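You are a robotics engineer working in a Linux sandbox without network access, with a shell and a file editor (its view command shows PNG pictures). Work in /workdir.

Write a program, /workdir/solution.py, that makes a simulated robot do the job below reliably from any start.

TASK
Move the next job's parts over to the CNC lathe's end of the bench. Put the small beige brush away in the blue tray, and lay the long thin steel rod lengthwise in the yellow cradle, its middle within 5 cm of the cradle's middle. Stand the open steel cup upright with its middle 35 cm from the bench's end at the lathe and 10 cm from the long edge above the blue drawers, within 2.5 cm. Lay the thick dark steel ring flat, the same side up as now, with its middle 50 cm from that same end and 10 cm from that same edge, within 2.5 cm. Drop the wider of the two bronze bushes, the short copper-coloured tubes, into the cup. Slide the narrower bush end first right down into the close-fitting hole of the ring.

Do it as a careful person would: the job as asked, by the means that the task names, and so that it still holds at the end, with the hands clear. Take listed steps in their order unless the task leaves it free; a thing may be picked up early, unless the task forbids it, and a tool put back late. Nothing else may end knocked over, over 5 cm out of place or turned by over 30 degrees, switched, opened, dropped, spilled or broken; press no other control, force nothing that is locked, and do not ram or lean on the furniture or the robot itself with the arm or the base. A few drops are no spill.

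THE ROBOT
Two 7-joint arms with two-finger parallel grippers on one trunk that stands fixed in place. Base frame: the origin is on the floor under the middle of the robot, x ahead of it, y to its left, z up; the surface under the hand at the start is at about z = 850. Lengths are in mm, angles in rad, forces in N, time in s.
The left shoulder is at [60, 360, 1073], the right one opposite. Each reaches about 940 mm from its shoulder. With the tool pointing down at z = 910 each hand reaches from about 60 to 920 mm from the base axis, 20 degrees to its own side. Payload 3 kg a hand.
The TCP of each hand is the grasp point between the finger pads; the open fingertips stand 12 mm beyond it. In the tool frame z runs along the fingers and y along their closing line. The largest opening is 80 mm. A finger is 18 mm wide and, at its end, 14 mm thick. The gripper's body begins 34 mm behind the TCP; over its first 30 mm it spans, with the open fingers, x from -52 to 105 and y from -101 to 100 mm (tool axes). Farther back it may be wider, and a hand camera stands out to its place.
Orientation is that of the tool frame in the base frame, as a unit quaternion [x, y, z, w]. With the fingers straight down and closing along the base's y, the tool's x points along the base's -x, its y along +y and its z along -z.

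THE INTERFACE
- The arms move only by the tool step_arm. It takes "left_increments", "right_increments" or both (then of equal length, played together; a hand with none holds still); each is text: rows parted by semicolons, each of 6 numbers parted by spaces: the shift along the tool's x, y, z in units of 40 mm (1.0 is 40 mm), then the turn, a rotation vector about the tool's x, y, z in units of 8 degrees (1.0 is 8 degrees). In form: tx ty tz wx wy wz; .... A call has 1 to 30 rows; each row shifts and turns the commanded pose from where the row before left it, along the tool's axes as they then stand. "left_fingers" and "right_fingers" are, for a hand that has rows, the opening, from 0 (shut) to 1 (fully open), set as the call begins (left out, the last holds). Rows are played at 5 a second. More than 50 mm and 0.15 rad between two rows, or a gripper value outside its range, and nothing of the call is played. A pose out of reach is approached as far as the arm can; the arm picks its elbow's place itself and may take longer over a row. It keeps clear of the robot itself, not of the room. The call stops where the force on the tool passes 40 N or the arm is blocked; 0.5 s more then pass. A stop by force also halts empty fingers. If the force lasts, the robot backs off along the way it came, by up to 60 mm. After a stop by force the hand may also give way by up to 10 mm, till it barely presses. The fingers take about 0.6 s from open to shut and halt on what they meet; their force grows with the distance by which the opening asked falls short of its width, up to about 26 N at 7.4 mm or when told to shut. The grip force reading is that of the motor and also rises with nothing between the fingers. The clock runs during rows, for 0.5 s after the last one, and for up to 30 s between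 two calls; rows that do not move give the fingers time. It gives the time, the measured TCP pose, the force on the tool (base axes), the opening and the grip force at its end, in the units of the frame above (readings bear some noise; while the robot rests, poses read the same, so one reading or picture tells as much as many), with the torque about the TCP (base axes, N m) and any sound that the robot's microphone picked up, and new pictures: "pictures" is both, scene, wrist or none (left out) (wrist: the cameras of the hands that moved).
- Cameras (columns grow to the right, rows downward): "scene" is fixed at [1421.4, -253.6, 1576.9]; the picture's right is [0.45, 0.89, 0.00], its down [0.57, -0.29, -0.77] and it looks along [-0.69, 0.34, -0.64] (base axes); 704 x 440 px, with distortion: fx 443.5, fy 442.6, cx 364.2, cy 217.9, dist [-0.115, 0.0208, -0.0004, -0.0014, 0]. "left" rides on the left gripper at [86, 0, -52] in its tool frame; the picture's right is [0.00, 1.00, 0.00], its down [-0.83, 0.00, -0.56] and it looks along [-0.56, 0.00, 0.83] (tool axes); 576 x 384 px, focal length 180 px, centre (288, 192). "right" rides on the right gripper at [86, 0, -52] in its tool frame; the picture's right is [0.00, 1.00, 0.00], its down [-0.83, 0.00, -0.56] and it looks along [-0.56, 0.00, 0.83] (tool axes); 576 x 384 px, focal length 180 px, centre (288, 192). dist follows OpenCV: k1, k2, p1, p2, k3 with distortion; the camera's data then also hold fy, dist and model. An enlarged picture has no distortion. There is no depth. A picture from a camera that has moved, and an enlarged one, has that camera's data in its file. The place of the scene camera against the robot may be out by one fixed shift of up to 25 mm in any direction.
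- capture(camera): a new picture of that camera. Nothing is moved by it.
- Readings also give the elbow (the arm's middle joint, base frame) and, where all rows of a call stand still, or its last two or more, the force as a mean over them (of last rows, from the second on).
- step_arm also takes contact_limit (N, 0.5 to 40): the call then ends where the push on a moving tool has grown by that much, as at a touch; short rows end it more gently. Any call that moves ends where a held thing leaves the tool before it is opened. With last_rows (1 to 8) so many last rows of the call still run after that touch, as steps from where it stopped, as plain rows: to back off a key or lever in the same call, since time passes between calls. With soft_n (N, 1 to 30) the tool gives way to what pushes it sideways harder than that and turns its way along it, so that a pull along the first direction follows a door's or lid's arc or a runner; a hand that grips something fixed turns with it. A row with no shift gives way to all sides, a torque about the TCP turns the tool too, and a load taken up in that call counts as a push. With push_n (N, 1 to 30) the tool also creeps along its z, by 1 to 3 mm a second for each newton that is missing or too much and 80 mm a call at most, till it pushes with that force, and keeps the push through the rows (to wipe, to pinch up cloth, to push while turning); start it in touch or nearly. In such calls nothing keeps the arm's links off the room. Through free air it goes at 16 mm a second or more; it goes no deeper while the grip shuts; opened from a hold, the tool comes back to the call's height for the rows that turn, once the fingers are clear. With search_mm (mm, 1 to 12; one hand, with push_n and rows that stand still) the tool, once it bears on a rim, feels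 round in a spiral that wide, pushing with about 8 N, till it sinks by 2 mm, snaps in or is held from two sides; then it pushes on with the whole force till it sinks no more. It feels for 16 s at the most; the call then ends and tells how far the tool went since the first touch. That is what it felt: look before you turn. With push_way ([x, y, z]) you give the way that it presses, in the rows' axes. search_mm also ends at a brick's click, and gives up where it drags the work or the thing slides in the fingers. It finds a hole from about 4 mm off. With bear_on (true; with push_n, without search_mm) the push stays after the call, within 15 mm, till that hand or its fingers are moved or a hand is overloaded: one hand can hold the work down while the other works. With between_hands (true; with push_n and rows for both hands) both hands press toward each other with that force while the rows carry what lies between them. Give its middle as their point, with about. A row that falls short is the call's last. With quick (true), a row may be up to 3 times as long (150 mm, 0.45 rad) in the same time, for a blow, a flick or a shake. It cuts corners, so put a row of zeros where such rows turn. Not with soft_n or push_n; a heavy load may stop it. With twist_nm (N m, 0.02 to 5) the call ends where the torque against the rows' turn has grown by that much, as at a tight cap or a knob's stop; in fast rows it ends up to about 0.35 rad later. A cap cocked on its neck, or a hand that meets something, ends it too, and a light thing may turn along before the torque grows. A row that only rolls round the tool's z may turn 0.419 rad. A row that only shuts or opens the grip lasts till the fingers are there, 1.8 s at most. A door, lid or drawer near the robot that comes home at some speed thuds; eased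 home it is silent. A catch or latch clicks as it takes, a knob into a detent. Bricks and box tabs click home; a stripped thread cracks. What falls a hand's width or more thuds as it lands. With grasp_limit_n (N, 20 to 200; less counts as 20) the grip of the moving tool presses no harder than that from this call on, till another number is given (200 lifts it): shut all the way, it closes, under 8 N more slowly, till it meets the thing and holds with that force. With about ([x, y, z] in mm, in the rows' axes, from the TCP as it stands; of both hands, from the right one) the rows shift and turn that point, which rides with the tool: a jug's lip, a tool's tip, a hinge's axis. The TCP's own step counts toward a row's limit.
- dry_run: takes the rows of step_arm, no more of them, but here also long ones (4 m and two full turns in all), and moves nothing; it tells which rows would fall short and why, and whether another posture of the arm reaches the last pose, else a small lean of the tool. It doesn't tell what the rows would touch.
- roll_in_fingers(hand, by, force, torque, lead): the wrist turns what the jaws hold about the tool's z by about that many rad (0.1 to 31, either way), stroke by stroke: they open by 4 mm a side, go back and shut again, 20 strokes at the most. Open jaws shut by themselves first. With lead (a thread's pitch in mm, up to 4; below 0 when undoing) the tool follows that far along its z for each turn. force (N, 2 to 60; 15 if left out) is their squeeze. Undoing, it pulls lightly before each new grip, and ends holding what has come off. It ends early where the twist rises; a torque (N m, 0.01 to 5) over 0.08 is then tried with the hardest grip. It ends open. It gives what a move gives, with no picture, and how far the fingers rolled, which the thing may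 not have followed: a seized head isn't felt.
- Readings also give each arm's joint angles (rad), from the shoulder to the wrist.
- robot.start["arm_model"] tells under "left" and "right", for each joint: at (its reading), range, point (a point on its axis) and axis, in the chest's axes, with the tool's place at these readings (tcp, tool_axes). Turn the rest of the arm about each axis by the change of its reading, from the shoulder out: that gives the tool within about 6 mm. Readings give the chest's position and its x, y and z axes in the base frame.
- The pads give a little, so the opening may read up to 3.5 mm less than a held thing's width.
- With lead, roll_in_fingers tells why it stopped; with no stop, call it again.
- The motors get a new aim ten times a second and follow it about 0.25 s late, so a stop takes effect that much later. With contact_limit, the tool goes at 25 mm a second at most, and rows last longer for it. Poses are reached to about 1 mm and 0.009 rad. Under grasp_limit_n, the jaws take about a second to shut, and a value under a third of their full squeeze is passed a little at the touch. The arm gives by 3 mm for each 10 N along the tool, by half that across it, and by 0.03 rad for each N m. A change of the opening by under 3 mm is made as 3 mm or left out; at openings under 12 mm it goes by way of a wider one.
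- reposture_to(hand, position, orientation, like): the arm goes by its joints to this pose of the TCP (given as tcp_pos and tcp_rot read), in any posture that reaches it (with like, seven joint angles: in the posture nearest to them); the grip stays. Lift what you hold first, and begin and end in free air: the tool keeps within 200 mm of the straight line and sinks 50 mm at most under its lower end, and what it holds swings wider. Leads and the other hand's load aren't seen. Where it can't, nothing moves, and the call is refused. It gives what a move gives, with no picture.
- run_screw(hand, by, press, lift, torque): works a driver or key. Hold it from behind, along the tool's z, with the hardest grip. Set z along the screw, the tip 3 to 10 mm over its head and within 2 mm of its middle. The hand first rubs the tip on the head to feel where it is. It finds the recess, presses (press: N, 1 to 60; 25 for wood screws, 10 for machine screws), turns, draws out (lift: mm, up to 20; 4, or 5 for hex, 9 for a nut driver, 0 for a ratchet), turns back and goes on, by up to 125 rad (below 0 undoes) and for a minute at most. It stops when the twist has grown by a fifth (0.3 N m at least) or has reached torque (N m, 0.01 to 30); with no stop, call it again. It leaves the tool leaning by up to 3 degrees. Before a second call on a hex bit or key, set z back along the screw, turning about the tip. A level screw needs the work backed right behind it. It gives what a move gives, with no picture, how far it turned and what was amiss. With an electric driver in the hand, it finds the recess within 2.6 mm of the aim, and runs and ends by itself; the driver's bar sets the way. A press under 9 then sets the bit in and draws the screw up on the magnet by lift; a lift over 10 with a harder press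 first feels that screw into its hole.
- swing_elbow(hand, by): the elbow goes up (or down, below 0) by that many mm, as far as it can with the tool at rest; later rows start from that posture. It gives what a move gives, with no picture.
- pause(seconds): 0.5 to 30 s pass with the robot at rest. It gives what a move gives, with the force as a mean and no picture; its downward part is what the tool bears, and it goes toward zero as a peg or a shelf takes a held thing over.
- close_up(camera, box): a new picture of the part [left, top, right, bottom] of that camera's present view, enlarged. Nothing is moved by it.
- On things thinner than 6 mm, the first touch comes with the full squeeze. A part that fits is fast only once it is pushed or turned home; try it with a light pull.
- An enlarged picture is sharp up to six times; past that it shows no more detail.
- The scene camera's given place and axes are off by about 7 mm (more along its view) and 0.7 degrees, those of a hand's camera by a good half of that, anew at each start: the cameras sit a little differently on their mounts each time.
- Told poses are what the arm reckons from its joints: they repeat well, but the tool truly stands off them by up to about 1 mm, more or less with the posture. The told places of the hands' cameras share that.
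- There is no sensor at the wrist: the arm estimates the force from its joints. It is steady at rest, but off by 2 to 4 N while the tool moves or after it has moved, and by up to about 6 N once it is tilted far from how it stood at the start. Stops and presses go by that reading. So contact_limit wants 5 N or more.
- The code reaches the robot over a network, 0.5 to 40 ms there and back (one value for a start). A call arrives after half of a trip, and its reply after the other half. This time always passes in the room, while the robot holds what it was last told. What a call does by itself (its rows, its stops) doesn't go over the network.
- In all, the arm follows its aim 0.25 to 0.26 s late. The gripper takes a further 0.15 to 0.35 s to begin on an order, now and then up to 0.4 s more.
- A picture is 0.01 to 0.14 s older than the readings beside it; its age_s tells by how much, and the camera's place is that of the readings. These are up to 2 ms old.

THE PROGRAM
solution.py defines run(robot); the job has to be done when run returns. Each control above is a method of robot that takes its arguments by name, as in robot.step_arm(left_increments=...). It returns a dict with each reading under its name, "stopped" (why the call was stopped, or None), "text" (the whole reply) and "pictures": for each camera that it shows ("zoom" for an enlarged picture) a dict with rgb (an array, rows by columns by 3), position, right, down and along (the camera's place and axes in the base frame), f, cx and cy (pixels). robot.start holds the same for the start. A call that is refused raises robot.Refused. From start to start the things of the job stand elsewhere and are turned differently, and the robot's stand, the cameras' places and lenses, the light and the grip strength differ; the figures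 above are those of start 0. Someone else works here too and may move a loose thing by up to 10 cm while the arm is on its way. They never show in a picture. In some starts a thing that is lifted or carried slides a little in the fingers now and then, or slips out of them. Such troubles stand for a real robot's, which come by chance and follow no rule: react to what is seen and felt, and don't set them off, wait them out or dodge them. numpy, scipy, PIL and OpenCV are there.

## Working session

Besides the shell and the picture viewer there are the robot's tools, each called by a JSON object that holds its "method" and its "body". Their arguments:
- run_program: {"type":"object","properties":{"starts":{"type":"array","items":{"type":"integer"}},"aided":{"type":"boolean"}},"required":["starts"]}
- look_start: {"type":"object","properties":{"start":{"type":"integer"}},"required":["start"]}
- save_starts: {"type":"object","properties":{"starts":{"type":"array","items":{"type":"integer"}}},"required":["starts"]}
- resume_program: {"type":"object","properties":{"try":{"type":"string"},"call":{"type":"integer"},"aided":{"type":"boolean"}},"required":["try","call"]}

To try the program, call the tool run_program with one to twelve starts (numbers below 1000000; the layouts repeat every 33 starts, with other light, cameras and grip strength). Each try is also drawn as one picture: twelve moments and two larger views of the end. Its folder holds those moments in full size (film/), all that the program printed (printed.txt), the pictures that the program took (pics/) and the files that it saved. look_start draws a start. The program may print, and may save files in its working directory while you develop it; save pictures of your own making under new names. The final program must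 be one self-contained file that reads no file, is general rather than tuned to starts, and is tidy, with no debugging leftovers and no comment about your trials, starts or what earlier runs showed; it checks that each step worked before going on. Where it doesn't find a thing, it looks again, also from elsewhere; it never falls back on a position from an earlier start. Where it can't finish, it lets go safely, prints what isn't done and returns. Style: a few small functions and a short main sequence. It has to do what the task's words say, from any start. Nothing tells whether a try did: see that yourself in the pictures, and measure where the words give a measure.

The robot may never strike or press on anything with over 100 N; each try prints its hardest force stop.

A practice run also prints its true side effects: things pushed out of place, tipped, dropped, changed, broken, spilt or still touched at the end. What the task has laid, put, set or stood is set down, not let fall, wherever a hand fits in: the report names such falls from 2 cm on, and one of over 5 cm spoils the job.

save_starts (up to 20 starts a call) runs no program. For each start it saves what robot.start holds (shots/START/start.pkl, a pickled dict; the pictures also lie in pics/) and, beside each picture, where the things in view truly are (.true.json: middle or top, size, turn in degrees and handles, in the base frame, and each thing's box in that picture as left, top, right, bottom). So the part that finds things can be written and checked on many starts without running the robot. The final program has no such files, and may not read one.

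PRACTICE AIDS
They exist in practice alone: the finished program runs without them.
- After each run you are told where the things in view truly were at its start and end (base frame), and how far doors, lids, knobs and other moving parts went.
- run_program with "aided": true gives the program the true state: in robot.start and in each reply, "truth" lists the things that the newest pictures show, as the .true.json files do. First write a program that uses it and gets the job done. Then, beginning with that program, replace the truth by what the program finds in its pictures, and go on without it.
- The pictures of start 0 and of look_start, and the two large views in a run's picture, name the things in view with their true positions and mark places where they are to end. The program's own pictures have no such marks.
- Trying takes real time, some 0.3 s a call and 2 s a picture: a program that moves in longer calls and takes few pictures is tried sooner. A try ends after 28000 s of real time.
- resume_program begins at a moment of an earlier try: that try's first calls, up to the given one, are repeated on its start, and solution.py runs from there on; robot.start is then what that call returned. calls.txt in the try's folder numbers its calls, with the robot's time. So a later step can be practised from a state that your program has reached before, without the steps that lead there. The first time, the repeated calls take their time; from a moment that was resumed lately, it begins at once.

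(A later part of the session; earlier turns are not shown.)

```bash
cd /workdir; cat dev/p2_things.py dev/p3_sight.py
```

```text
# ---------------------------------------------------------------- things

@dataclass(eq=False)
class Thing:
    """A thing on the bench. Its own origin is the middle of its foot, its own x its long way."""
    name: str
    blocks: list                    # what it takes up: x, y, half length, half width, rounding, height
    turns: int = 2                  # in how many turns about z it looks the same
    floor: float = 0.0              # height of the floor on which it bears other things
    width: float = 0.0              # between the shut fingers
    opening: float = 0.0            # of the fingers that go round it
    lift: float = 25.0              # how far it keeps over everything when it is carried
    grasps: list = field(default_factory=list)      # the hand's pose in the thing's frame, and its cost
    pose: np.ndarray = None         # where it was last seen or put
    seen_from: float = np.inf       # how far off the camera was that gave this pose
    lost: bool = True               # whether it has to be looked for
    settled: bool = True            # whether it left the hand as it was meant to
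    blocked: list = field(default_factory=list)     # the poses that a hand could not get down to
    track: list = field(default_factory=list)       # its sightings since it last moved

    def turned(self, p):
        """For each pose, all those that look the same."""
        return p[..., None, :, :] @ pose(yaw=np.arange(self.turns) * 2 * np.pi / self.turns)

    def top(self):
        return np.array([[0.0, 0.0, self.blocks[0][5]]])

    def box(self):
        _, _, a, b, _, height = self.blocks[0]
        return grid([-a, a], [-b, b], [0, height])

    def footprint(self):
        _, _, a, b, rounding, _ = self.blocks[0]
        if rounding >= a:
            return circle(a, 0, 24)
        return grid(np.linspace(-a, a, int(a / 4)), [-b, 0, b], 0)


def circle(radius, z, count):
    angle = np.arange(count) * 2 * np.pi / count
    return np.c_[radius * np.cos(angle), radius * np.sin(angle), np.full(count, float(z))]


def grasps(along, across, height, leans, rolls=(0,), lean_cost=0.08):
    """Grasps with the middle of the pads at the given places, leaned by so many degrees."""
    found = []
    for x, y, lean, roll in grid(along, across, leans, rolls):
        hand = pose(x, y, height, 0, np.radians(lean), np.radians(roll)) @ pose(z=3.5)
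        lowest = apply(hand, hand_points(40))[:, 2].min()
        if lowest > -6:
            cost = lean_cost * abs(lean) + abs(roll) + ((x - np.mean(along)) / 30) ** 2
            found.append((raised(hand, max(0, 2 - lowest)), cost))
    return found


def round_thing(name, radius, height, **rest):
    return Thing(name, [(0, 0, radius, radius, radius, height)], turns=24, **rest)


def make_things():
    leans = (0, -8, 8, -16, 16)
    walls = [(0, s * 58.5, 85, 1.5, 0, 30) for s in (-1, 1)] + [(s * 83.5, 0, 1.5, 60, 0, 30) for s in (-1, 1)]
    wedges = [(a * 130, b * y, 20, half, 0, top) for a, b in product((-1, 1), repeat=2)
              for y, half, top in ((54, 31, 28), (64, 21, 45), (74, 11, 62))]
    return [
        Thing("cradle", [(0, 0, 150, 85, 0, 10)] + wedges, floor=10),
        Thing("tray", [(0, 0, 85, 60, 0, 4)] + walls, floor=4),
        Thing("brush", [(0, 0, 47.5, 18, 0, 34)], width=36, opening=56,
              grasps=grasps((-26, -13, 0, 13, 26), 0, 25, (0, -12, 12, -22, 22, 30, 38))),
        Thing("rod", [(0, 0, 150, 9, 0, 16)], turns=1, width=17, opening=40, lift=45,
              grasps=[(g @ pose(yaw=yaw), cost) for g, cost in grasps(-28, 0, 8, (0, -14, 14), (0, -7, 7))
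                      for yaw in (0, np.pi)]),
        round_thing("cup", 35, 60, floor=8, width=70, opening=80, lift=40,
                    grasps=grasps(0, 0, 37, leans, lean_cost=0.5)),
        round_thing("ring", 40, 25, width=26, opening=39, grasps=grasps(0, (-26.6, 26.6), 16, leans, lean_cost=0.5)),
        round_thing("wide bush", 20, 35, width=39, opening=58, grasps=grasps(0, 0, 27, leans, lean_cost=0.5)),
        round_thing("narrow bush", 16, 35, width=31.5, opening=50,
                    grasps=grasps(0, 0, 26.5, leans, lean_cost=3) + [(pose(z=41.5), 60)]),
    ]


# ---------------------------------------------------------------- planning

PLACES = {"cup": pose(100, 350), "ring": pose(100, 500)}      # from the long edge and from the lathe's end
RELAY_COST = 10


@dataclass
class Goal:
    """Where a thing is to go."""
    thing: Thing
    sites: callable                 # gives the poses that will do, with their costs
    reached: callable = None
    host: Thing = None              # what takes the thing up
    deliver: callable = None        # how it gets there, unless it is plainly set down
    first: "Goal" = None            # what has to hold before


def near_parts(points, things):
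    """For each part of the things: its top, the sets of points that come near it, and how far beside it they are."""
    flat = points[..., :2].astype(np.float32)
    middles = flat.mean(1)
    spread = np.linalg.norm(flat - middles[:, None], axis=-1).max(initial=0)
    for thing in things:
        for x, y, a, b, rounding, height in thing.blocks:
            block = (thing.pose @ pose(x, y)).astype(np.float32)
            near = np.linalg.norm(middles - block[:2, 3], axis=1) < spread + np.hypot(a, b) + 60
            out = np.abs((flat[near] - block[:2, 3]) @ block[:2, :2]) - np.float32([a, b]) + rounding
            yield block[2, 3] + height, near, np.hypot(*np.maximum(out, 0).transpose(2, 0, 1)) - rounding


def clearance(points, things, floor):
    """For each set of points, how near it comes to those parts of the things that stand over a floor."""
    least = np.full(len(points), 60.0)
    for top, near, beside in near_parts(points, things):
        if top > floor + 1:
            least[near] = np.minimum(least[near], np.maximum(beside, points[near, :, 2] - top).min(1))
    return least


def climb(points, things):
    """For each set of points, how far it has to rise to get over the things that are under or close beside it."""
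    most = np.zeros(len(points))
    for top, near, beside in near_parts(points, things):
        most[near] = np.maximum(most[near], (top - points[near, :, 2] - 2 * np.maximum(beside - 18, 0)).max(1))
    return most


def squeeze(room, least, ample):
    """A cost that grows as room gets short."""
    return np.where(room < least, np.inf, 10 * (np.maximum(ample - room, 0) / (ample - least)) ** 2)


def hover_over(hand):
    return raised(hand, np.maximum(HOVER - hand[..., 2, 3], 60))


def hand_costs(arm, thing, grasp, sites, others):
    """For each site of the thing, the best pose of a hand that has it in this grasp, and its cost."""
    hands = thing.turned(sites) @ grasp
    turn = arm.wrist(hands)[1]
    cost = (squeeze(np.minimum(arm.spare_reach(hands), arm.spare_reach(hover_over(hands)) + 4), 8, 40)
            + squeeze(2.86 - np.abs(turn), 0.15, 0.6) + 0.3 * np.abs(turn - arm.side * np.pi / 4)
            + 20 * arm.straightness(hands) ** 2)
    for blocked in thing.blocked:
        cost += 15 * (np.abs(hands - blocked)[..., :3, :] < [0.4, 0.4, 0.4, 10]).all((-1, -2))
    able = np.isfinite(cost)
    room = clearance(apply(hands[able], hand_points(thing.opening)), others, sites[:, 2, 3].min())
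    cost[able] += squeeze(room, 4, 22)
    best = np.arange(len(sites)), cost.argmin(1)
    return hands[best], cost[best]


def best_moves(arm, thing, fixed, fixed_costs, sites, others):
    """For each site, the best move of one arm between it and one of the fixed sites: cost, grasp, hand."""
    best = [(np.inf, None, None)] * len(sites)
    for grasp, grasp_cost in thing.grasps:
        hands, costs = hand_costs(arm, thing, grasp, fixed, others)
        i = (costs + fixed_costs).argmin()
        if np.isfinite(costs[i]):
            totals = grasp_cost + costs[i] + fixed_costs[i] + hand_costs(arm, thing, grasp, sites, others)[1]
            best = [old if old[0] <= total else (total, grasp, hands[i]) for old, total in zip(best, totals)]
    return best


def with_room(thing, sites, costs, others, least, ample):
    """Those sites that leave room round the thing, the best first, with their costs."""
    room = clearance(apply(sites, thing.footprint()), others, sites[:, 2, 3].min())
    costs = costs + squeeze(room, least, ample)
    order = np.argsort(costs)[:np.isfinite(costs).sum()]
    return sites[order], costs[order]


def free_sites(cell, thing):
    """Places on the bare bench between the arms."""
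    yaws = 0 if thing.turns > 2 else np.radians(np.arange(0, 360 // thing.turns, 15))
    sites = poses(cell.corner[0, 3] + np.arange(50, 280, 20), np.arange(-200, 201, 20), BENCH, yaws)
    sites = sites[np.min([apart(sites, cell.corner @ place) for place in PLACES.values()], axis=0) > 110]
    costs = (sites[:, 1, 3] / 150) ** 2 + ((sites[:, 0, 3] - cell.corner[0, 3] - 120) / 100) ** 2
    far = np.max([np.linalg.norm(sites[:, :2, 3] - arm.shoulder[:2], axis=1) for arm in cell.arms], axis=0)
    sites, costs = with_room(thing, sites, costs + squeeze(820 - far, 0, 60), cell.others(thing), 8, 45)
    return sites[:250], costs[:250]


def plan(cell, goal):
    """The next move toward a goal, or None: the arm, its grasp, its pose at the thing, and the goal of this move."""
    thing = goal.thing
    others, here = cell.others(thing), thing.pose[None]
    sites, costs = goal.sites()
    if not len(sites):
        return None
    options = []
    for arm in cell.arms:
        moves = best_moves(arm, thing, here, np.zeros(1), sites, others)
        options += [(cost + extra, arm, grasp, hand, goal) for (cost, grasp, hand), extra in zip(moves, costs)]
    spots, spot_costs = free_sites(cell, thing)
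    if min(option[0] for option in options) > RELAY_COST and len(spots):
        onward = np.min([[move[0] for move in best_moves(arm, thing, sites, costs, spots, others)]
                         for arm in cell.arms], axis=0) + spot_costs
        relay = Goal(thing, lambda: with_room(thing, spots, onward, cell.others(thing), 8, 12))
        for arm in cell.arms:
            moves = best_moves(arm, thing, here, np.zeros(1), spots, others)
            options += [(cost + extra + RELAY_COST, arm, grasp, hand, relay)
                        for (cost, grasp, hand), extra in zip(moves, onward)]
    cost, *move = min(options, key=lambda option: option[0])
    return move if np.isfinite(cost) else None


def aside(cell, thing):
    return Goal(thing, lambda: free_sites(cell, thing))


def plan_clearing(cell, goal):
    """The next move of a loose thing that is in the way of a goal."""
    for other in cell.others(goal.thing):
        if other.grasps and other is not goal.host:
            kept, other.pose = other.pose, None
            helps = plan(cell, goal)
            other.pose = kept
            move = helps and plan(cell, aside(cell, other))
            if move:
                return move
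    raise Trouble(f"no hand can bring the {goal.thing.name} to its place")


def best_landing(cell, arm, grasp, goal):
    """The pose in which the hand sets down what it holds."""
    sites, costs = goal.sites()
    if len(sites):
        hands, hand_cost = hand_costs(arm, goal.thing, grasp, sites, cell.others(goal.thing))
        total = costs + hand_cost + 0.3 * np.abs(arm.wrist(hands)[1] - arm.wrist(arm.pose)[1])
        if np.isfinite(total.min()):
            return hands[total.argmin()]
    raise Trouble(f"the {goal.thing.name} cannot be set down")


def route(cell, arm, thing, grasp, goal):
    """The poses on the bench by which a held thing gets to a goal, round other things rather than over them."""
    ends, size = np.array([arm.pose, goal]), np.array([20, 20, 0.25])
    first, last = numbers(ends @ np.linalg.inv(grasp))
    way = np.r_[last[:2] - first[:2], np.diff(sum(arm.wrist(ends)))] / size
    nodes = np.r_[[np.zeros(3), way], grid(*(np.arange(min(0, w) - 7, max(0, w) + 8) for w in way.round()))]
    x, y, yaw = (first[[0, 1, 3]] + nodes * size).T
    sites = pose(x, y, BENCH, yaw)
    hands = raised(sites @ grasp, 70)
    cost = (1 + (climb(apply(sites, thing.footprint()), cell.others(thing)) / (thing.lift / 2)) ** 3
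            + (np.maximum(np.abs(x - cell.corner[0, 3] - 250) - 170, 0) / 12) ** 3
            + 60 * arm.straightness(hands) ** 3
            + 1000 * ((arm.spare_reach(hands) < 8) | (np.abs(arm.wrist(hands)[1]) > 2.7)))
    graph = KDTree(nodes).sparse_distance_matrix(KDTree(nodes), 1.8, output_type="coo_matrix")
    graph.data *= cost[graph.row] + cost[graph.col]
    onward, path = dijkstra(graph, indices=1, return_predecessors=True)[1], [0]
    while path[-1] != 1:
        path.append(onward[path[-1]])
    run = np.r_[0, np.cumsum(np.linalg.norm(np.diff(nodes[path], axis=0), axis=1) + 0.001)]
    at = np.arange(-2, run[-1] + 2.5, 0.5)
    offsets = np.array([np.interp(at, run, values) for values in nodes[path].T]).T
    x, y, yaw = (first[[0, 1, 3]] + gaussian_filter1d(offsets, 1.5, axis=0, mode="nearest") * size).T
    return pose(x, y, BENCH, yaw, *np.linspace(first[4:], last[4:], len(at)).T)


# ---------------------------------------------------------------- how things look

def marks(line, count, facing=0, radius=0.0, reverse=0.0):
    """Marks spread along an edge whose brighter side is on its left.

    A mark holds its place, the edge's way, the side from which it shows (facing: 1 from the right, -1 from the
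    left, 0 from above), the radius of a round body about the line, and the credit for reversed contrast."""
    line = np.asarray(line, float)
    legs = np.diff(line, axis=0)
    run = np.r_[0, np.cumsum(np.linalg.norm(legs, axis=1))]
    at = (np.arange(count) + 0.5) * run[-1] / count
    leg = np.searchsorted(run, at) - 1
    way = legs[leg] / np.diff(run)[leg, None]
    side = facing * np.cross(way, [0, 0, 1]) if facing else np.tile([0, 0, 1], (count, 1))
    place = line[leg] + way * (at - run[leg])[:, None]
    return np.c_[place, way, side, np.zeros(count) + radius, np.full(count, reverse)]


def loop(a, b, rounding, z):
    """A closed outline with rounded corners, anticlockwise."""
    corners = np.repeat([[1, 1, 0], [-1, 1, 0], [-1, -1, 0], [1, -1, 0]], 24, axis=0)
    line = circle(rounding, z, 96) + corners * [a - rounding, b - rounding, 0]
    return np.r_[line, line[:1]]


def rim(radius, z, count, hole=False, **rest):
    return marks(loop(radius, radius, radius, z)[::-1 if hole else 1], count, **rest)


def flanks(start, end, count, radius, **rest):
    """The two outlines of a round body."""
    return np.r_[marks([start, end], count, radius=radius, **rest),
                 marks([end, start], count, radius=np.flip(radius), **rest)]


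def walls(top, foot, count):
    """The outline of a solid with upright walls: its top where these face away, else its foot."""
    return np.r_[marks(top, count, facing=-1), marks(top * [1, 1, 0] + [0, 0, foot], count, facing=1)]


@dataclass(eq=False)
class Looks:
    """What a thing shows in a picture."""
    colour: str
    spots: np.ndarray       # points that have this colour
    edges: list             # groups of marks, each with the layer of the picture in which it shows
    enough: float = 0.75    # the share of the marks that has to be in view


def bush_looks(radius):
    return Looks("tan", circle(radius - 2.5, 35, 12),
                 [("warm", rim(radius - 0.25, 35, 32)), ("light", rim(radius - 5.4, 35, 32, hole=True)),
                  ("warm", np.r_[rim(radius - 1, 0, 20, facing=1), flanks([0, 0, 3], [0, 0, 30], 5, radius - 0.5)])])


def rod_looks():
    butt, shoulder, tip, taper = [-150, 0, 8], [60, 0, 8], [150, 0, 8], np.linspace(6.5, 3, 10)
    gable = np.array([[0, 8, 4.6], [0, 0, 9.2], [0, -8, 4.6]])
    return Looks("green", grid(np.linspace(-145, 55, 20), [-3, 3], 10), [
        ("light", flanks(butt, shoulder, 16, 8.6, reverse=0.7)),
        ("green", np.r_[flanks(butt, shoulder, 16, 8.6), flanks(shoulder, tip, 10, taper)]),
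        ("light", flanks(shoulder, tip, 10, taper - 1.5, reverse=0.3)),
        ("light", np.r_[marks(gable + butt, 10, reverse=1), marks(gable + shoulder, 8, reverse=1)])])


def make_looks():
    half = np.array([[150, -85, 62], [150, -23, 10], [150, 23, 10], [150, 85, 62], [110, 85, 62], [109.5, 85, 10],
                     [-109.5, 85, 10], [-110, 85, 62], [-150, 85, 62]], float)
    return {
        "corner": Looks("grey", grid([30, 100, 170], [30, 100, 170], 0), [
            ("cold", marks([[0, 600, 0], [0, 100, 0]], 40)),
            ("light", marks([[450, 0, 0], [10, 0, 0]], 40))]),
        "cradle": Looks("yellow", grid([-90, 90], [-60, -30, 30, 60], 10), [
            ("yellow", walls(np.r_[half, half[1:] * [-1, -1, 1]], 0, 90))]),
        "tray": Looks("blue", grid([-70, 0, 70], [-48, 48], 20), [
            ("blue", walls(loop(85, 60, 8, 30), 0, 70))]),
        "brush": Looks("beige", grid([-32, -11, 11, 32], [-8, 8], 33), [
            ("tan", walls(loop(47, 17.5, 13, 33), 17, 50))]),
        "rod": rod_looks(),
        "cup": Looks("grey", circle(30, 60, 12), [
            ("light", rim(25.7, 60, 36, hole=True)),
            ("light", rim(35, 60, 36, reverse=0.7)),
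            ("light", np.r_[rim(35, 1, 24, facing=1, reverse=1), flanks([0, 0, 3], [0, 0, 55], 6, 35, reverse=1)])]),
        "ring": Looks("grey", circle(28, 25, 12), [
            ("light", rim(16, 24.5, 36, hole=True)),
            ("light", rim(39.7, 1, 36, facing=1, reverse=1)),
            ("light", np.r_[rim(39, 24, 36, facing=1, reverse=0.5), rim(40, 24.5, 36, facing=-1, reverse=1)])]),
        "wide bush": bush_looks(20),
        "narrow bush": bush_looks(16),
    }


# ---------------------------------------------------------------- pictures

def sample(image, pixels):
    return cv2.remap(image, pixels, None, cv2.INTER_LINEAR)


def slopes(layer, noise, blur=1.0):
    """The layer's gradient, scaled so that every clear edge has a crest of about one."""
    slope = np.dstack(np.gradient(cv2.GaussianBlur(layer, (0, 0), blur))[::-1])
    return slope / (cv2.dilate(np.linalg.norm(slope, axis=2), np.ones((5, 5))) + noise)[..., None]


def mount(error):
    """The small shift and turn by which a camera sits off its told place."""
    out = pose(*error[:3])
    out[:3, :3] = Rotation.from_rotvec(error[3:]).as_matrix()
    return out


class View:
    """A picture of a hand's camera."""
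    BENCH_POINTS = grid(np.arange(590, 950, 12), np.arange(-500, 650, 12), BENCH)
    BENCH_TINT = np.float32([0.95, 1.02, 1.03])

    def __init__(self, picture, hand, opening, error, tints):
        self.told = pose(*picture["position"])
        self.told[:3, :3] = np.array([picture["right"], picture["down"], picture["along"]]).T
        self.camera = self.told @ mount(error)
        self.range = min(520, 3.2 * (self.camera[2, 3] - BENCH))
        self.f, self.centre = picture["f"], np.array([picture["cx"], picture["cy"]]) - 0.5
        self.bench = self.pixels(apply(np.linalg.inv(self.camera), self.BENCH_POINTS))[None]
        self.open = np.ones(picture["rgb"].shape[:2], np.float32)
        for side in (1, -1):
            self.hide(hand, np.r_[grid([-11, 11], side * (opening / 2 + np.array([-3, 17])), -14),
                                  grid([-11, 11], side * (opening / 2 - 3), 14),
                                  grid([-14, 14], side * (opening / 2 + np.array([6, 42])), 34)])
        self.hide(hand, grid([-23, 23], [-104, 104], [32, 50]))
        rgb = self.balance(cv2.GaussianBlur(picture["rgb"].astype(np.float32) / 255, (0, 0), 0.7), tints)
        self.colours = self.sort_colours(rgb)
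        self.bronze = cv2.dilate(cv2.blur(self.colours["tan"], (3, 3)), np.ones((5, 5)))
        warm = rgb[..., 0] - rgb[..., 2]
        self.slopes = {name: slopes(self.colours[name], 0.03, 1.6) for name in ("tan", "yellow", "blue", "green")}
        self.slopes.update(light=slopes(np.log(rgb.mean(2) + 0.05), 0.012), warm=slopes(warm, 0.006),
                           cold=slopes(-warm, 0.003))

    def balance(self, rgb, tints):
        """Takes out the camera's colour cast, going by the tints that it has seen on the bench, these included."""
        bench = sample(rgb * self.open[..., None], self.bench)[0]
        bare = bench[bench.min(1) > 0.6 * bench.max(1)]
        tints.append(bare / bare.mean(1, keepdims=True))
        return rgb * self.BENCH_TINT / np.median(np.vstack([self.BENCH_TINT, *tints]), 0)

    def sort_colours(self, rgb):
        """How much each pixel has of each colour. The rod is a shade greener than the bench."""
        hue, saturation, value = cv2.split(cv2.cvtColor(rgb, cv2.COLOR_RGB2HSV))
        strong = ramp(saturation, 0.2, 0.34) * ramp(saturation * value, 0.02, 0.06)
        colours = {name: strong * ramp(hue, low - 3, low + 3) * ramp(hue, high + 3, high - 3)
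                   for name, low, high in (("tan", 20, 42), ("yellow", 42, 64), ("blue", 208, 232))}
        grey = 1 - strong
        green = cv2.GaussianBlur(np.log((rgb[..., 1] + 0.04) / (rgb @ np.float32([0.4, 0, 0.6]) + 0.04)), (0, 0), 1)
        bare = sample(grey * self.open, self.bench) > 0.9
        green -= np.median(sample(green, self.bench)[bare]) if bare.any() else 0
        return dict(colours, grey=grey, green=grey * ramp(green, 0, 0.025),
                    beige=colours["tan"] * ramp(saturation, 0.58, 0.48) * ramp(value, 0.25, 0.4))

    def hide(self, frame, corners):
        pixels = self.pixels(apply(np.linalg.inv(self.camera) @ frame, corners))
        cv2.fillConvexPoly(self.open, cv2.convexHull(pixels.astype(np.int32)), 0)

    def shift(self, error, point):
        """How far a point that was seen moves along its level with a better guess of the camera's error."""
        camera = self.told @ mount(error)
        ray = camera[:3, :3] @ apply(np.linalg.inv(self.camera), point)[0]
        return (camera[:3, 3] + ray * (point[0, 2] - camera[2, 3]) / ray[2] - point[0])[:2]

    def distance(self, site):
        return np.linalg.norm(site[:3, 3] - self.camera[:3, 3])

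    def pixels(self, points):
        return (points[..., :2] * (self.f / np.maximum(points[..., 2:], 10)) + self.centre).astype(np.float32)

    def on_plane(self, pixels, z):
        rays = np.c_[(pixels - self.centre) / self.f, np.ones(len(pixels))] @ self.camera[:3, :3].T
        return self.camera[:3, 3] + rays * ((z - self.camera[2, 3]) / np.minimum(rays[:, 2], -0.05))[:, None]

    def match(self, layer, group, frames, free):
        """For each pose: how well the marks lie on edges, how many are in view, and how many face the camera."""
        place = apply(frames, group[:, :3])
        way, side = (group[:, i:i + 3] @ frames[:, :3, :3].transpose(0, 2, 1) for i in (3, 6))
        normal = np.cross(way, place)
        normal /= np.linalg.norm(normal, axis=-1, keepdims=True)
        pixels = self.pixels(place - group[:, 9:10] * normal)
        slope = sample(self.slopes[layer], pixels) / np.linalg.norm(normal[..., :2], axis=-1, keepdims=True)
        across = slope[..., 0] * normal[..., 0] + slope[..., 1] * normal[..., 1]
        along = slope[..., 0] * normal[..., 1] - slope[..., 1] * normal[..., 0]
        fit = np.maximum(np.maximum(across, -across * group[:, 10]) - along ** 2 / (np.abs(across) + 0.3), 0)
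        faces = (side * place).sum(-1) < 0
        shows = faces * sample(free, pixels)
        return (fit * shows).sum(1) / (shows.sum(1) + 0.01), shows.sum(1), faces.sum(1)

    def score(self, looks, sites, every=1):
        """How well the picture shows a thing at each of these poses, and how much of it would be in view."""
        frames = (np.linalg.inv(self.camera) @ sites).astype(np.float32)
        free = self.open * (1 - self.bronze) if looks.colour == "grey" else self.open
        fit, shows, faces = np.array([self.match(layer, group[::every].astype(np.float32), frames, free)
                                      for layer, group in looks.edges]).transpose(1, 0, 2)
        fit = np.exp((shows * np.log(fit + 0.02)).sum(0) / (shows.sum(0) + 1e-6)) - 0.02
        share = shows.sum(0) / np.maximum(faces.sum(0), 1)
        spots = self.pixels(apply(frames, looks.spots.astype(np.float32)))
        free = sample(free, spots)
        colour = (sample(self.colours[looks.colour], spots) * free).sum(1) / (free.sum(1) + 0.01)
        return fit * ramp(share / looks.enough, 0.5, 1) * ramp(colour, 0.1, 0.55), share

    def guesses(self, looks, levels, count, rng):
        """Poses on these levels that put a mark of the thing's first group on one of the picture's edges."""
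        layer, group = looks.edges[0]
        slope = self.slopes[layer]
        crests = np.argwhere(np.linalg.norm(slope, axis=2) * self.open > 0.4)
        if not len(crests):
            return np.zeros((0, 4, 4))
        rows, columns = crests[rng.integers(len(crests), size=count)].T
        m, level = rng.choice(group, count), rng.choice(levels, count)
        pixels, across = np.c_[columns, rows], slope[rows, columns]
        here = self.on_plane(pixels, level + m[:, 2])
        way = self.on_plane(pixels + across[:, ::-1] * [-1, 1], level + m[:, 2]) - here
        yaw = np.arctan2(way[:, 1], way[:, 0]) - np.arctan2(m[:, 4], m[:, 3])
        return pose(*here.T, yaw) @ pose(*-(m[:, :3] + m[:, 9:10] * np.cross(m[:, 3:6], [0, 0, 1])).T)

    def settle(self, looks, sites, rng, reach=60.0, pull=0.0):
        """Shifts and turns poses till they fit, at some cost for leaving the first; gives the best and its score."""
        extent, first = np.abs(looks.edges[0][1][:, :2]).max(), sites[0]
        for keep, size in zip((10, 8, 6, 4, 2, 1, 1, 1), np.geomspace(reach, 2, 8)):
            sites = sites[np.argsort(-self.score(looks, sites)[0])[:keep]]
            steps = rng.choice([-size, 0, size], (150, 3)) * 30 ** -rng.random((150, 3))
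            steps[0] = 0
            tried = sites[:, None] @ pose(steps[:, 0], steps[:, 1], 0, steps[:, 2] / extent)
            scores = self.score(looks, tried.reshape(-1, 4, 4))[0].reshape(len(sites), -1) - pull * apart(tried, first)
            sites = tried[np.arange(len(sites)), scores.argmax(1)]
        return sites[scores.max(1).argmax()], scores.max()

    def rod_is_level(self, hand):
        """Whether the rod in a hand runs level from the fingers to under the camera."""
        tilts = np.arange(-24, 25, 3)
        frames = poses(0, range(-2, 3), (-9, -6, -3), 0, np.radians(tilts))
        frames = np.linalg.inv(self.camera) @ pose(*numbers(hand)[:4]) @ frames
        sides = grid([-15, -88], 8, 4.6), grid([-88, -15], -8, 4.6)
        groups = (np.concatenate([marks(side[::way], 20) for side in sides]) for way in (1, -1))
        right, wrong = (self.match("green", group, frames, self.open)[0] for group in groups)
        fit = (right - wrong).reshape(-1, len(tilts)).max(0)
        return fit.max() > 0.35 and abs(tilts[fit.argmax()]) < 10
```

```bash
cd /workdir; cat dev/p3_cell.py dev/p4_job.py
```

```text
# ---------------------------------------------------------------- the cell

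class Cell:
    """The two arms, and what their cameras have shown of the bench."""
    HOSTS = {"wide bush": "cup", "narrow bush": "ring"}
    LOOKOUTS = {"left": [(630, 420, 1090, 0), (640, 150, 1000, 1.1), (630, 150, 1090, -0.3), (640, 150, 1000, -1.7)],
                "right": [(640, 0, 1000, 1.9), (630, -20, 1090, 0.3), (640, 0, 1000, -1.1)],
                "corner": [(630, -300, 1070, 0), (640, -320, 1030, -0.5), (600, -280, 1110, -0.2)]}

    def __init__(self, robot):
        self.robot, self.rng = robot, np.random.default_rng(0)
        self.arms = self.left, self.right = Arm(robot, "left"), Arm(robot, "right")
        self.things = {thing.name: thing for thing in make_things()}
        self.looks = make_looks()
        self.corner = None      # of the bench at the lathe: x runs from the long edge, y from the end
        self.tracks = []

    def others(self, thing):
        return [other for other in self.things.values() if other is not thing and other.pose is not None]

    def go(self, arm, goal, **options):
        """Takes an empty hand to a pose, with the other arm out of the way."""
        for other in self.arms:
            if other.twisted or other is not arm and apart(other.pose, other.rest) > 20:
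                other.park()
        return arm.travel(goal, **options)

    def view(self, arm):
        picture = self.robot.capture(camera=arm.name)["pictures"][arm.name]
        return View(picture, arm.pose, arm.width, arm.camera_error, arm.tints)

    def level(self, thing, sites):
        """The height of what would bear a thing at each site."""
        level = np.full(len(sites), BENCH)
        for other in self.others(thing):
            if other.name in ("cradle", "tray"):
                local = apply(np.linalg.inv(other.pose), sites[:, :3, 3])
                level[(np.abs(local[:, :2]) < other.blocks[0][2:4]).all(1)] += other.floor
        return level

    def possible(self, thing, sites):
        """Which sites lie on the bench, at the right height, and near where the thing was."""
        corner = (500, -680) if self.corner is None else self.corner[:2, 3]
        good = (np.abs(sites[:, :2, 3] - corner - [260, 770]) < [270, 620]).all(1)
        good &= np.abs(sites[:, 2, 3] - self.level(thing, sites)) < 1
        return good if thing.lost else good & (apart(sites, thing.pose) < 170)

    def expect(self, thing, site):
        """Notes where a thing should have come to rest."""
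        x, y, _, yaw = numbers(site)[:4]
        thing.pose, thing.track = pose(x, y, self.level(thing, site[None])[0], yaw if thing.turns <= 2 else 0), []

    def fit_near(self, view, thing):
        """The pose near a thing's last one that fits the picture best, and its score."""
        looks = replace(self.looks[thing.name], enough=0.36 if thing.name == "cradle" else 0.6)
        if thing.pose is None or view.score(looks, thing.pose[None])[1][0] < 0.7 * looks.enough:
            return None, 0
        site, score = view.settle(looks, thing.pose[None], self.rng, 15, pull=0.002)
        return (site, score) if score > 0.4 and apart(site, thing.pose) < 25 else (None, 0)

    def fit_anywhere(self, view, thing):
        """The same for all poses that the thing may have come to."""
        looks = self.looks[thing.name]
        sites = view.guesses(looks, BENCH + np.array([0, 0, 4, 10]), 30000, self.rng)
        sites = sites[self.possible(thing, sites)]
        if not len(sites):
            return None, 0
        site, score = view.settle(looks, sites[np.argsort(-view.score(looks, sites, 3)[0])[:200]], self.rng)
        if thing.name == "rod":
            site, score = view.settle(looks, site @ poses(np.arange(-120, 121, 3), 0, 0, [0, np.pi]), self.rng, 15)
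        return (site, score) if self.possible(thing, site[None])[0] else (None, 0)

    def fit_hosted(self, view, bush, host):
        """The same for a bush that is in the cup, or in or on the ring, where its top shows best."""
        play, face = np.arange(-7, 7.1, 0.7), np.arange(-36, 36.1, 1.2)
        local = poses(play, play, host.floor) if host.floor else poses([-1, 0, 1], [-1, 0, 1], np.arange(-3, 28, 0.5))
        if not host.floor and not bush.settled:
            local = np.r_[local, poses(face, face, host.top()[0, 2])]
        sites = pose(*host.pose[:3, 3]) @ local
        looks = self.looks[bush.name]
        scores = view.score(replace(looks, edges=looks.edges[:2]), sites)[0]
        return sites[scores.argmax()], scores.max()

    def locate(self, view, thing):
        """The pose in which the picture shows a thing, with its score; that is 0 if it doesn't show."""
        found = [self.fit_near(view, thing)]
        if found[-1][1] < 0.62:
            site, score = self.fit_anywhere(view, thing)
            found += [(site, score)] if score > max(0.48, found[-1][1] + 0.05) else []
        host = self.things.get(self.HOSTS.get(thing.name))
        if host and host.pose is not None:
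            site, score = self.fit_hosted(view, thing, host)
            if score > 0.4 and (score > found[-1][1] or apart(found[-1][0], host.pose) < 40):
                found += [(site, score)]
        site, score = found[-1]
        return (site, score) if score and view.distance(site) < view.range else (None, 0)

    def look(self, arm, expected=None, held=None, grasp=None):
        """Takes a picture and notes where it shows things; an expected thing that doesn't show is lost."""
        view = self.view(arm)
        if held:
            view.hide(arm.pose @ np.linalg.inv(grasp), held.box())
        if expected:
            expected.lost = True
        seen = []
        for thing in self.things.values():
            site, score = (None, 0) if thing is held else self.locate(view, thing)
            if score and not self.mistaken(view, thing, site, score) and not self.known_better(view, thing, site):
                self.note(arm, view, thing, site, score)
                seen.append(thing)
        self.calibrate()
        for thing in seen:
            thing.pose = pose(*view.shift(arm.camera_error, apply(thing.pose, thing.top()))) @ thing.pose

    def mistaken(self, view, thing, site, score):
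        """Whether the other bush fits better in the place of this one."""
        if thing.name not in self.HOSTS or thing.pose is not None and apart(site, thing.pose) <= 15:
            return False
        other, = set(self.HOSTS) - {thing.name}
        return view.settle(self.looks[other], site[None], self.rng, 8)[1] > score

    def known_better(self, view, thing, site):
        """Whether a long thing has been seen at about this site from nearer by."""
        distance = view.distance(site)
        return (thing.turns <= 2 and not thing.lost and distance > 1.3 * thing.seen_from
                and apart(site, thing.pose) < distance / 7)

    def note(self, arm, view, thing, site, score):
        """Keeps a sighting; those of round things also serve to calibrate the cameras."""
        if thing.pose is None or apart(site, thing.pose) > 20:
            thing.track = []
        if thing.turns > 2:
            site = pose(*site[:3, 3])
        elif thing.turns == 2 and thing.pose is not None and site[:2, 0] @ thing.pose[:2, 0] < 0:
            site = site @ pose(yaw=np.pi)
        thing.pose, thing.lost, thing.seen_from = site, False, view.distance(site)
        if thing.turns > 2 and score > 0.5 and site[2, 3] == BENCH:
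            if not thing.track:
                self.tracks.append(thing.track)
            top = apply(site, thing.top())
            ray = apply(np.linalg.inv(view.camera), top)[0]
            doubt = 0.4 + 0.003 * (ray @ ray) / (view.camera[2, 3] - top[0, 2])
            thing.track.append((self.arms.index(arm), view.told, ray, top[0, 2], doubt))

    def calibrate(self):
        """Finds the cameras' errors with which all sightings of each round thing agree best."""
        tracks = [[np.array(part) for part in zip(*track)] for track in self.tracks if len(track) > 1]
        scale = np.array([2.2, 2.2, 5, 0.004, 0.004, 0.004])

        def misfits(errors):
            mounts = np.array([mount(error * scale) for error in errors.reshape(2, 6)])
            out = [errors]
            for arm, told, ray, z, doubt in tracks:
                camera = told @ mounts[arm]
                ray = np.einsum("nij,nj->ni", camera[:, :3, :3], ray)
                place = camera[:, :2, 3] + ray[:, :2] * ((z - camera[:, 2, 3]) / ray[:, 2])[:, None]
                out.append(((place - np.average(place, 0, doubt ** -2)) / doubt[:, None]).ravel())
            return np.concatenate(out)
        errors = least_squares(misfits, np.ravel([arm.camera_error / scale for arm in self.arms]), loss="soft_l1").x
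        self.left.camera_error, self.right.camera_error = errors.reshape(2, 6) * scale

    def survey(self):
        """Looks at the bench from several heights and sides, and finds its corner."""
        for arm in self.arms:
            for lookout in self.LOOKOUTS[arm.name]:
                self.go(arm, pose(*lookout), opening=80)
                self.look(arm)
        corners = poses(np.arange(440, 680, 3), np.arange(-760, -440, 5), BENCH)
        for lookout in self.LOOKOUTS["corner"]:
            self.go(self.right, pose(*lookout))
            site, score = self.view(self.right).settle(self.looks["corner"], corners, self.rng, 10)
            if score > 0.55:
                self.corner = site
                return
        raise Trouble("the bench's end was not found")

    def find(self, thing):
        """Looks for a lost thing: where it last was, then all along the bench."""
        places = [(x, y, 1050, turn) for turn in (0, 1.2) for y in (-250, 0, 200, 400, 600) for x in (620, 780)]
        if thing.pose is not None:
            places[:0] = [(*thing.pose[:2, 3], z, turn) for z, turn in ((1010, 0), (1040, 1.4), (1000, -1.2))]
        for x, y, z, turn in places:
            if not thing.lost:
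                return
            arm = min(self.arms, key=lambda arm: np.hypot(*(arm.shoulder[:2] - [x, y])))
            way = np.array([x, max(y, self.corner[1, 3] + 280)]) - arm.shoulder[:2]
            x, y = arm.shoulder[:2] + way * min(1, 700 / np.hypot(*way))
            self.go(arm, pose(x, y, z, np.arctan2(way[1], way[0]) - arm.side * turn), opening=80)
            self.look(arm)
        if thing.lost:
            raise Trouble(f"the {thing.name} was not found")


# ---------------------------------------------------------------- handling

def lower(arm, goal, step=4.0, force=6):
    """Goes down till it touches; gives how far it stays over the goal."""
    for _ in range(3):
        height = arm.pose[2, 3]
        if arm.move(goal, step, contact_limit=force) or height - arm.pose[2, 3] < 2:
            break
    return arm.pose[2, 3] - goal[2, 3]


def aim(cell, arm, thing, hand):
    """Looks at a thing; gives the pose to take it in, or None if things no longer lie as planned."""
    planned = thing.pose
    cell.look(arm, thing)
    moved = thing.pose @ np.linalg.inv(planned)
    room = clearance(apply(moved @ hand[None], hand_points(thing.opening)), cell.others(thing), thing.pose[2, 3])[0]
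    if thing.lost or apart(thing.pose, planned) > 20 or abs(numbers(moved)[3]) > 0.2 or room < 3:
        return None
    return moved @ hand


def approach(cell, arm, thing, hand):
    """Comes down over a thing, and aims from high up and again from close by; gives what aim() gives."""
    if not cell.go(arm, hover_over(hand), opening=thing.opening):
        thing.blocked.append(hand)
        return None
    hand = aim(cell, arm, thing, hand)
    if hand is None:
        return None
    arm.move(raised(hand, 45), step=20, contact_limit=10)
    return aim(cell, arm, thing, hand)


def lifted(hand, grasp, lift):
    """The hand's pose with the foot of what it holds so far over the bench."""
    return raised(hand, BENCH + lift - (hand @ np.linalg.inv(grasp))[..., 2, 3])


def take(cell, arm, thing, grasp, hand):
    """Grips a thing, and checks by the fingers' opening, and for the rod by sight, that it is held as planned."""
    if not arm.move(raised(hand, 40), contact_limit=10) or lower(arm, hand, step=6) > 3:
        thing.blocked.append(hand)
        raise Trouble(f"the hand does not get down to the {thing.name}")
    arm.grip(0)
    if abs(arm.width - thing.width) > 5:
        arm.grip(thing.opening)
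        raise Trouble(f"the {thing.name} is not between the fingers")
    thing.settled = False
    if thing.name == "rod" and arm.move(lifted(hand, grasp, 100), step=15):
        if not cell.view(arm).rod_is_level(arm.pose):
            lower(arm, hand, step=6)
            let_go(arm, thing)
            raise Trouble("the rod hangs askew")


def haul(cell, arm, thing, grasp, goal):
    """Carries a thing slowly to a pose of the hand, and no higher than what lies along its way asks for."""
    way = route(cell, arm, thing, grasp, goal) @ grasp
    points = np.r_[apply(np.linalg.inv(grasp), thing.footprint()), hand_points(thing.width)]
    heights = way[:, 2, 3] + thing.lift + climb(apply(way, points), cell.others(thing))
    heights[[0, -1]] = np.maximum(heights[[0, -1]], [arm.pose[2, 3], goal[2, 3]])
    rows = np.arange(len(way))
    way[:, 2, 3] = (heights - 7 * np.abs(rows - rows[:, None])).max(1)
    arrived = arm.holds() and arm.rise(way[0, 2, 3]) and arm.follow(np.r_[[arm.pose], way[1:]])
    if not arm.holds():
        raise Trouble(f"the {thing.name} was lost on the way")
    if not arrived:
        raise Trouble(f"the arm does not get there with the {thing.name}")


def carry(cell, arm, grasp, goal, landing=best_landing):
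    """Brings what the hand holds over its best site, as it looks from there; gives the hand's pose at the site."""
    for looks in range(6):
        hand = landing(cell, arm, grasp, goal)
        if looks and apart(hand, arm.pose) < 10 and np.abs(hand - arm.pose)[:3, :3].max() < 0.3:
            return hand
        haul(cell, arm, goal.thing, grasp, lifted(hand, grasp, 75 if goal.host else 0))
        cell.look(arm, goal.host, goal.thing, grasp)
        if goal.host and goal.host.lost or goal.first and not goal.first.reached():
            raise Trouble(f"the {goal.host.name} is not where it was")
    raise Trouble(f"the place for the {goal.thing.name} keeps changing")


def let_go(arm, thing):
    thing.settled = arm.holds()
    arm.grip(min(thing.opening, thing.width + 12))


def set_down(cell, arm, grasp, goal):
    hand = carry(cell, arm, grasp, goal)
    arm.move(raised(hand, 25), step=15, contact_limit=10)
    gap = lower(arm, raised(hand, -4), step=3)
    if gap > 20 or not arm.holds():
        raise Trouble(f"the {goal.thing.name} was not set down")
    let_go(arm, goal.thing)


def drop_in(cell, arm, grasp, goal):
    hand = carry(cell, arm, grasp, goal)
    if lower(arm, raised(hand, -14)) > 9 or not arm.holds():
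        raise Trouble(f"the {goal.thing.name} does not go in")
    let_go(arm, goal.thing)


def dipped(side, shift, depth, lean=22):
    """The narrow bush in the frame of the hole's mouth, leaned by so many degrees about one edge of its foot."""
    return pose(0, side * (16 + shift), -depth) @ pose(lean_y=-side * np.radians(lean)) @ pose(0, -side * 16)


def best_dip(cell, arm, grasp, goal):
    """The cost of dipping the bush into its hole, the hand's upright pose at the mouth, and the side to lean to."""
    options = []
    for side in (1, -1):
        leaned = dipped(side, 5, 0) @ grasp
        hands, costs = hand_costs(arm, goal.thing, leaned, goal.sites()[0], cell.others(goal.thing))
        options.append((costs[0], hands[0] @ np.linalg.inv(leaned) @ grasp, side))
    return min(options, key=lambda option: option[0])


def dip(arm, bush, grasp, mouth, side):
    """Feels for the ring's face, dips the bush's edge into the hole and rights the bush against the hole's side;
    gives how deep it then goes in."""
    arm.move(mouth @ dipped(side, 8, -14) @ grasp, step=15, contact_limit=10)
    face = lower(arm, mouth @ dipped(side, 8, 6) @ grasp, step=1.5) - 6
    if not -4 < face < 9:
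        bush.blocked.append(mouth @ dipped(side, 5, 0) @ grasp)
        raise Trouble("the ring's face is not felt")
    mouth = raised(mouth, face)
    rows, *keys = np.transpose([(0, 8, 0, 22), (1, 8, -4, 22), (4, -7, -4, 22), (8, -7, 3.4, 22), (14, 2.5, 3.4, 22),
                                (27, 4.5, 3.4, 0), (30, 4.5, 5.4, 0)])
    arm.follow(mouth @ dipped(side, *(np.interp(np.arange(31), rows, key) for key in keys)) @ grasp)
    return 15 - lower(arm, raised(arm.pose, (mouth @ grasp)[2, 3] - 15 - arm.pose[2, 3]), step=3)


def slide_in(cell, arm, grasp, goal):
    mouth = carry(cell, arm, grasp, goal, lambda *args: best_dip(*args)[1]) @ np.linalg.inv(grasp)
    cost, _, side = best_dip(cell, arm, grasp, goal)
    if not np.isfinite(cost) or dip(arm, goal.thing, grasp, mouth, side) < 1.7 and arm.holds():
        raise Trouble("the narrow bush does not go in")
    let_go(arm, goal.thing)
    press_home(arm, BENCH + goal.thing.top()[0, 2] + 12)
    goal.thing.settled = True


def press_home(arm, height):
    """Presses on the bush with the fingertips, crosswise by turns, till the hand gets down to this height."""
    for force in (20, 20, 30, 30):
        x, y, _, yaw = numbers(arm.pose)[:4]
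        hand = pose(x, y, height, yaw - np.sign(arm.wrist(arm.pose)[1]) * np.pi / 2)
        arm.rise(height + 32)
        arm.move(raised(hand, 32), opening=6)
        gap = lower(arm, raised(hand, -4), step=3, force=force) - 4
        if gap < 2.5:
            return
        if gap > 24:
            break
    raise Trouble("the narrow bush does not go right down")


def put_aside(cell, arm, thing, grasp):
    """Lets go safely of what the hand holds."""
    with suppress(Trouble):
        set_down(cell, arm, grasp, aside(cell, thing))
    if arm.holds():
        lower(arm, lifted(arm.pose, grasp, -4))
        let_go(arm, thing)


def shift(cell, arm, grasp, hand, goal):
    """Makes one planned move of a thing, and looks where it has come to."""
    thing = goal.thing
    hand = approach(cell, arm, thing, hand)
    if hand is None or goal.reached and goal.reached() and thing.settled:
        return
    try:
        take(cell, arm, thing, grasp, hand)
        (goal.deliver or set_down)(cell, arm, grasp, goal)
    except Trouble as trouble:
        print(f"Trying again, as {trouble}.")
        if arm.holds():
            put_aside(cell, arm, thing, grasp)
    cell.expect(thing, arm.pose @ np.linalg.inv(grasp))
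    arm.rise(HOVER)
    arm.grip(thing.opening)
    cell.look(arm, thing)


def bring(cell, goal):
    """Moves a thing, from hand to hand where it must, till it is seen at its goal; gives the number of moves."""
    for moves in range(12):
        if goal.first:
            bring(cell, goal.first)
        for thing in filter(None, (goal.host, goal.thing)):
            cell.find(thing)
        move = None if goal.reached() and goal.thing.settled else plan(cell, goal)
        if goal.reached() and not move:
            return moves
        shift(cell, *(move or plan_clearing(cell, goal)))
    raise Trouble(f"the {goal.thing.name} does not get to its place")


# ---------------------------------------------------------------- the job

def within(thing, host):
    """The numbers of a thing's pose in another one's frame."""
    return numbers(np.linalg.inv(host.pose) @ thing.pose)


def brush_in_tray(cell, brush, tray):
    def sites():
        local = poses(np.arange(-54, 55, 9), np.arange(-32, 33, 8), tray.floor, np.radians(np.arange(0, 180, 12)))
        local = local[(np.abs(apply(local, brush.footprint())[..., :2]) < [82, 57]).all((1, 2))]
        return with_room(brush, tray.pose @ local, apart(local, pose()) / 50, cell.others(brush), 5, 14)

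    def reached():
        x, y = within(brush, tray)[:2]
        return abs(x) < 66 and abs(y) < 42
    return Goal(brush, sites, reached, tray)


def rod_in_cradle(rod, cradle):
    def sites():
        along, roll = grid((0, 7, 14, 21), np.radians((0, -5, 5, -10, 10, -16, 16))).T
        local = pose(along, 0, cradle.floor + 8, 0, 0, roll) @ pose(z=-8)
        costs = abs(along - 7) / 10 + 12 * abs(roll)
        return np.concatenate(cradle.turned(cradle.pose)[:, None] @ local), np.tile(costs, 2)

    def reached():
        x, y, _, yaw = within(rod, cradle)[:4]
        return np.hypot(x, y) < 38 and abs(y) < 18 and abs(np.sin(yaw)) < 0.1
    return Goal(rod, sites, reached, cradle)


def on_its_place(cell, thing):
    place, play = cell.corner @ PLACES[thing.name], poses((-6, 0, 6), (-6, 0, 6))
    return Goal(thing, lambda: with_room(thing, place @ play, apart(play, pose()), cell.others(thing), 3, 10),
                lambda: apart(thing.pose, place) < 17)


def bush_in(cell, bush, host, deliver):
    return Goal(bush, lambda: (raised(host.pose, host.top()[0, 2])[None], np.zeros(1)),
                lambda: apart(bush.pose, host.pose) < 14 and bush.pose[2, 3] < BENCH + 9,
                host, deliver, on_its_place(cell, host))


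def work(cell):
    """Goes through the job, and again till a fresh look shows all of it done; gives what isn't done."""
    cradle, tray, brush, rod, cup, ring, wide, narrow = cell.things.values()
    goals = [brush_in_tray(cell, brush, tray), rod_in_cradle(rod, cradle), on_its_place(cell, cup),
             on_its_place(cell, ring), bush_in(cell, wide, cup, drop_in), bush_in(cell, narrow, ring, slide_in)]
    for again in range(4):
        moves, troubles = 0, []
        for goal in goals:
            goal.thing.lost |= again > 0
            try:
                moves += bring(cell, goal)
            except Trouble as trouble:
                troubles.append(trouble)
        if not moves and (again > 1 or not troubles):
            break
    return troubles


def run(robot):
    cell = Cell(robot)
    try:
        cell.survey()
        troubles = work(cell)
    except Trouble as trouble:
        troubles = [trouble]
    for trouble in troubles:
        print("Not done:", trouble)
    for arm in cell.arms:
        arm.park()
```

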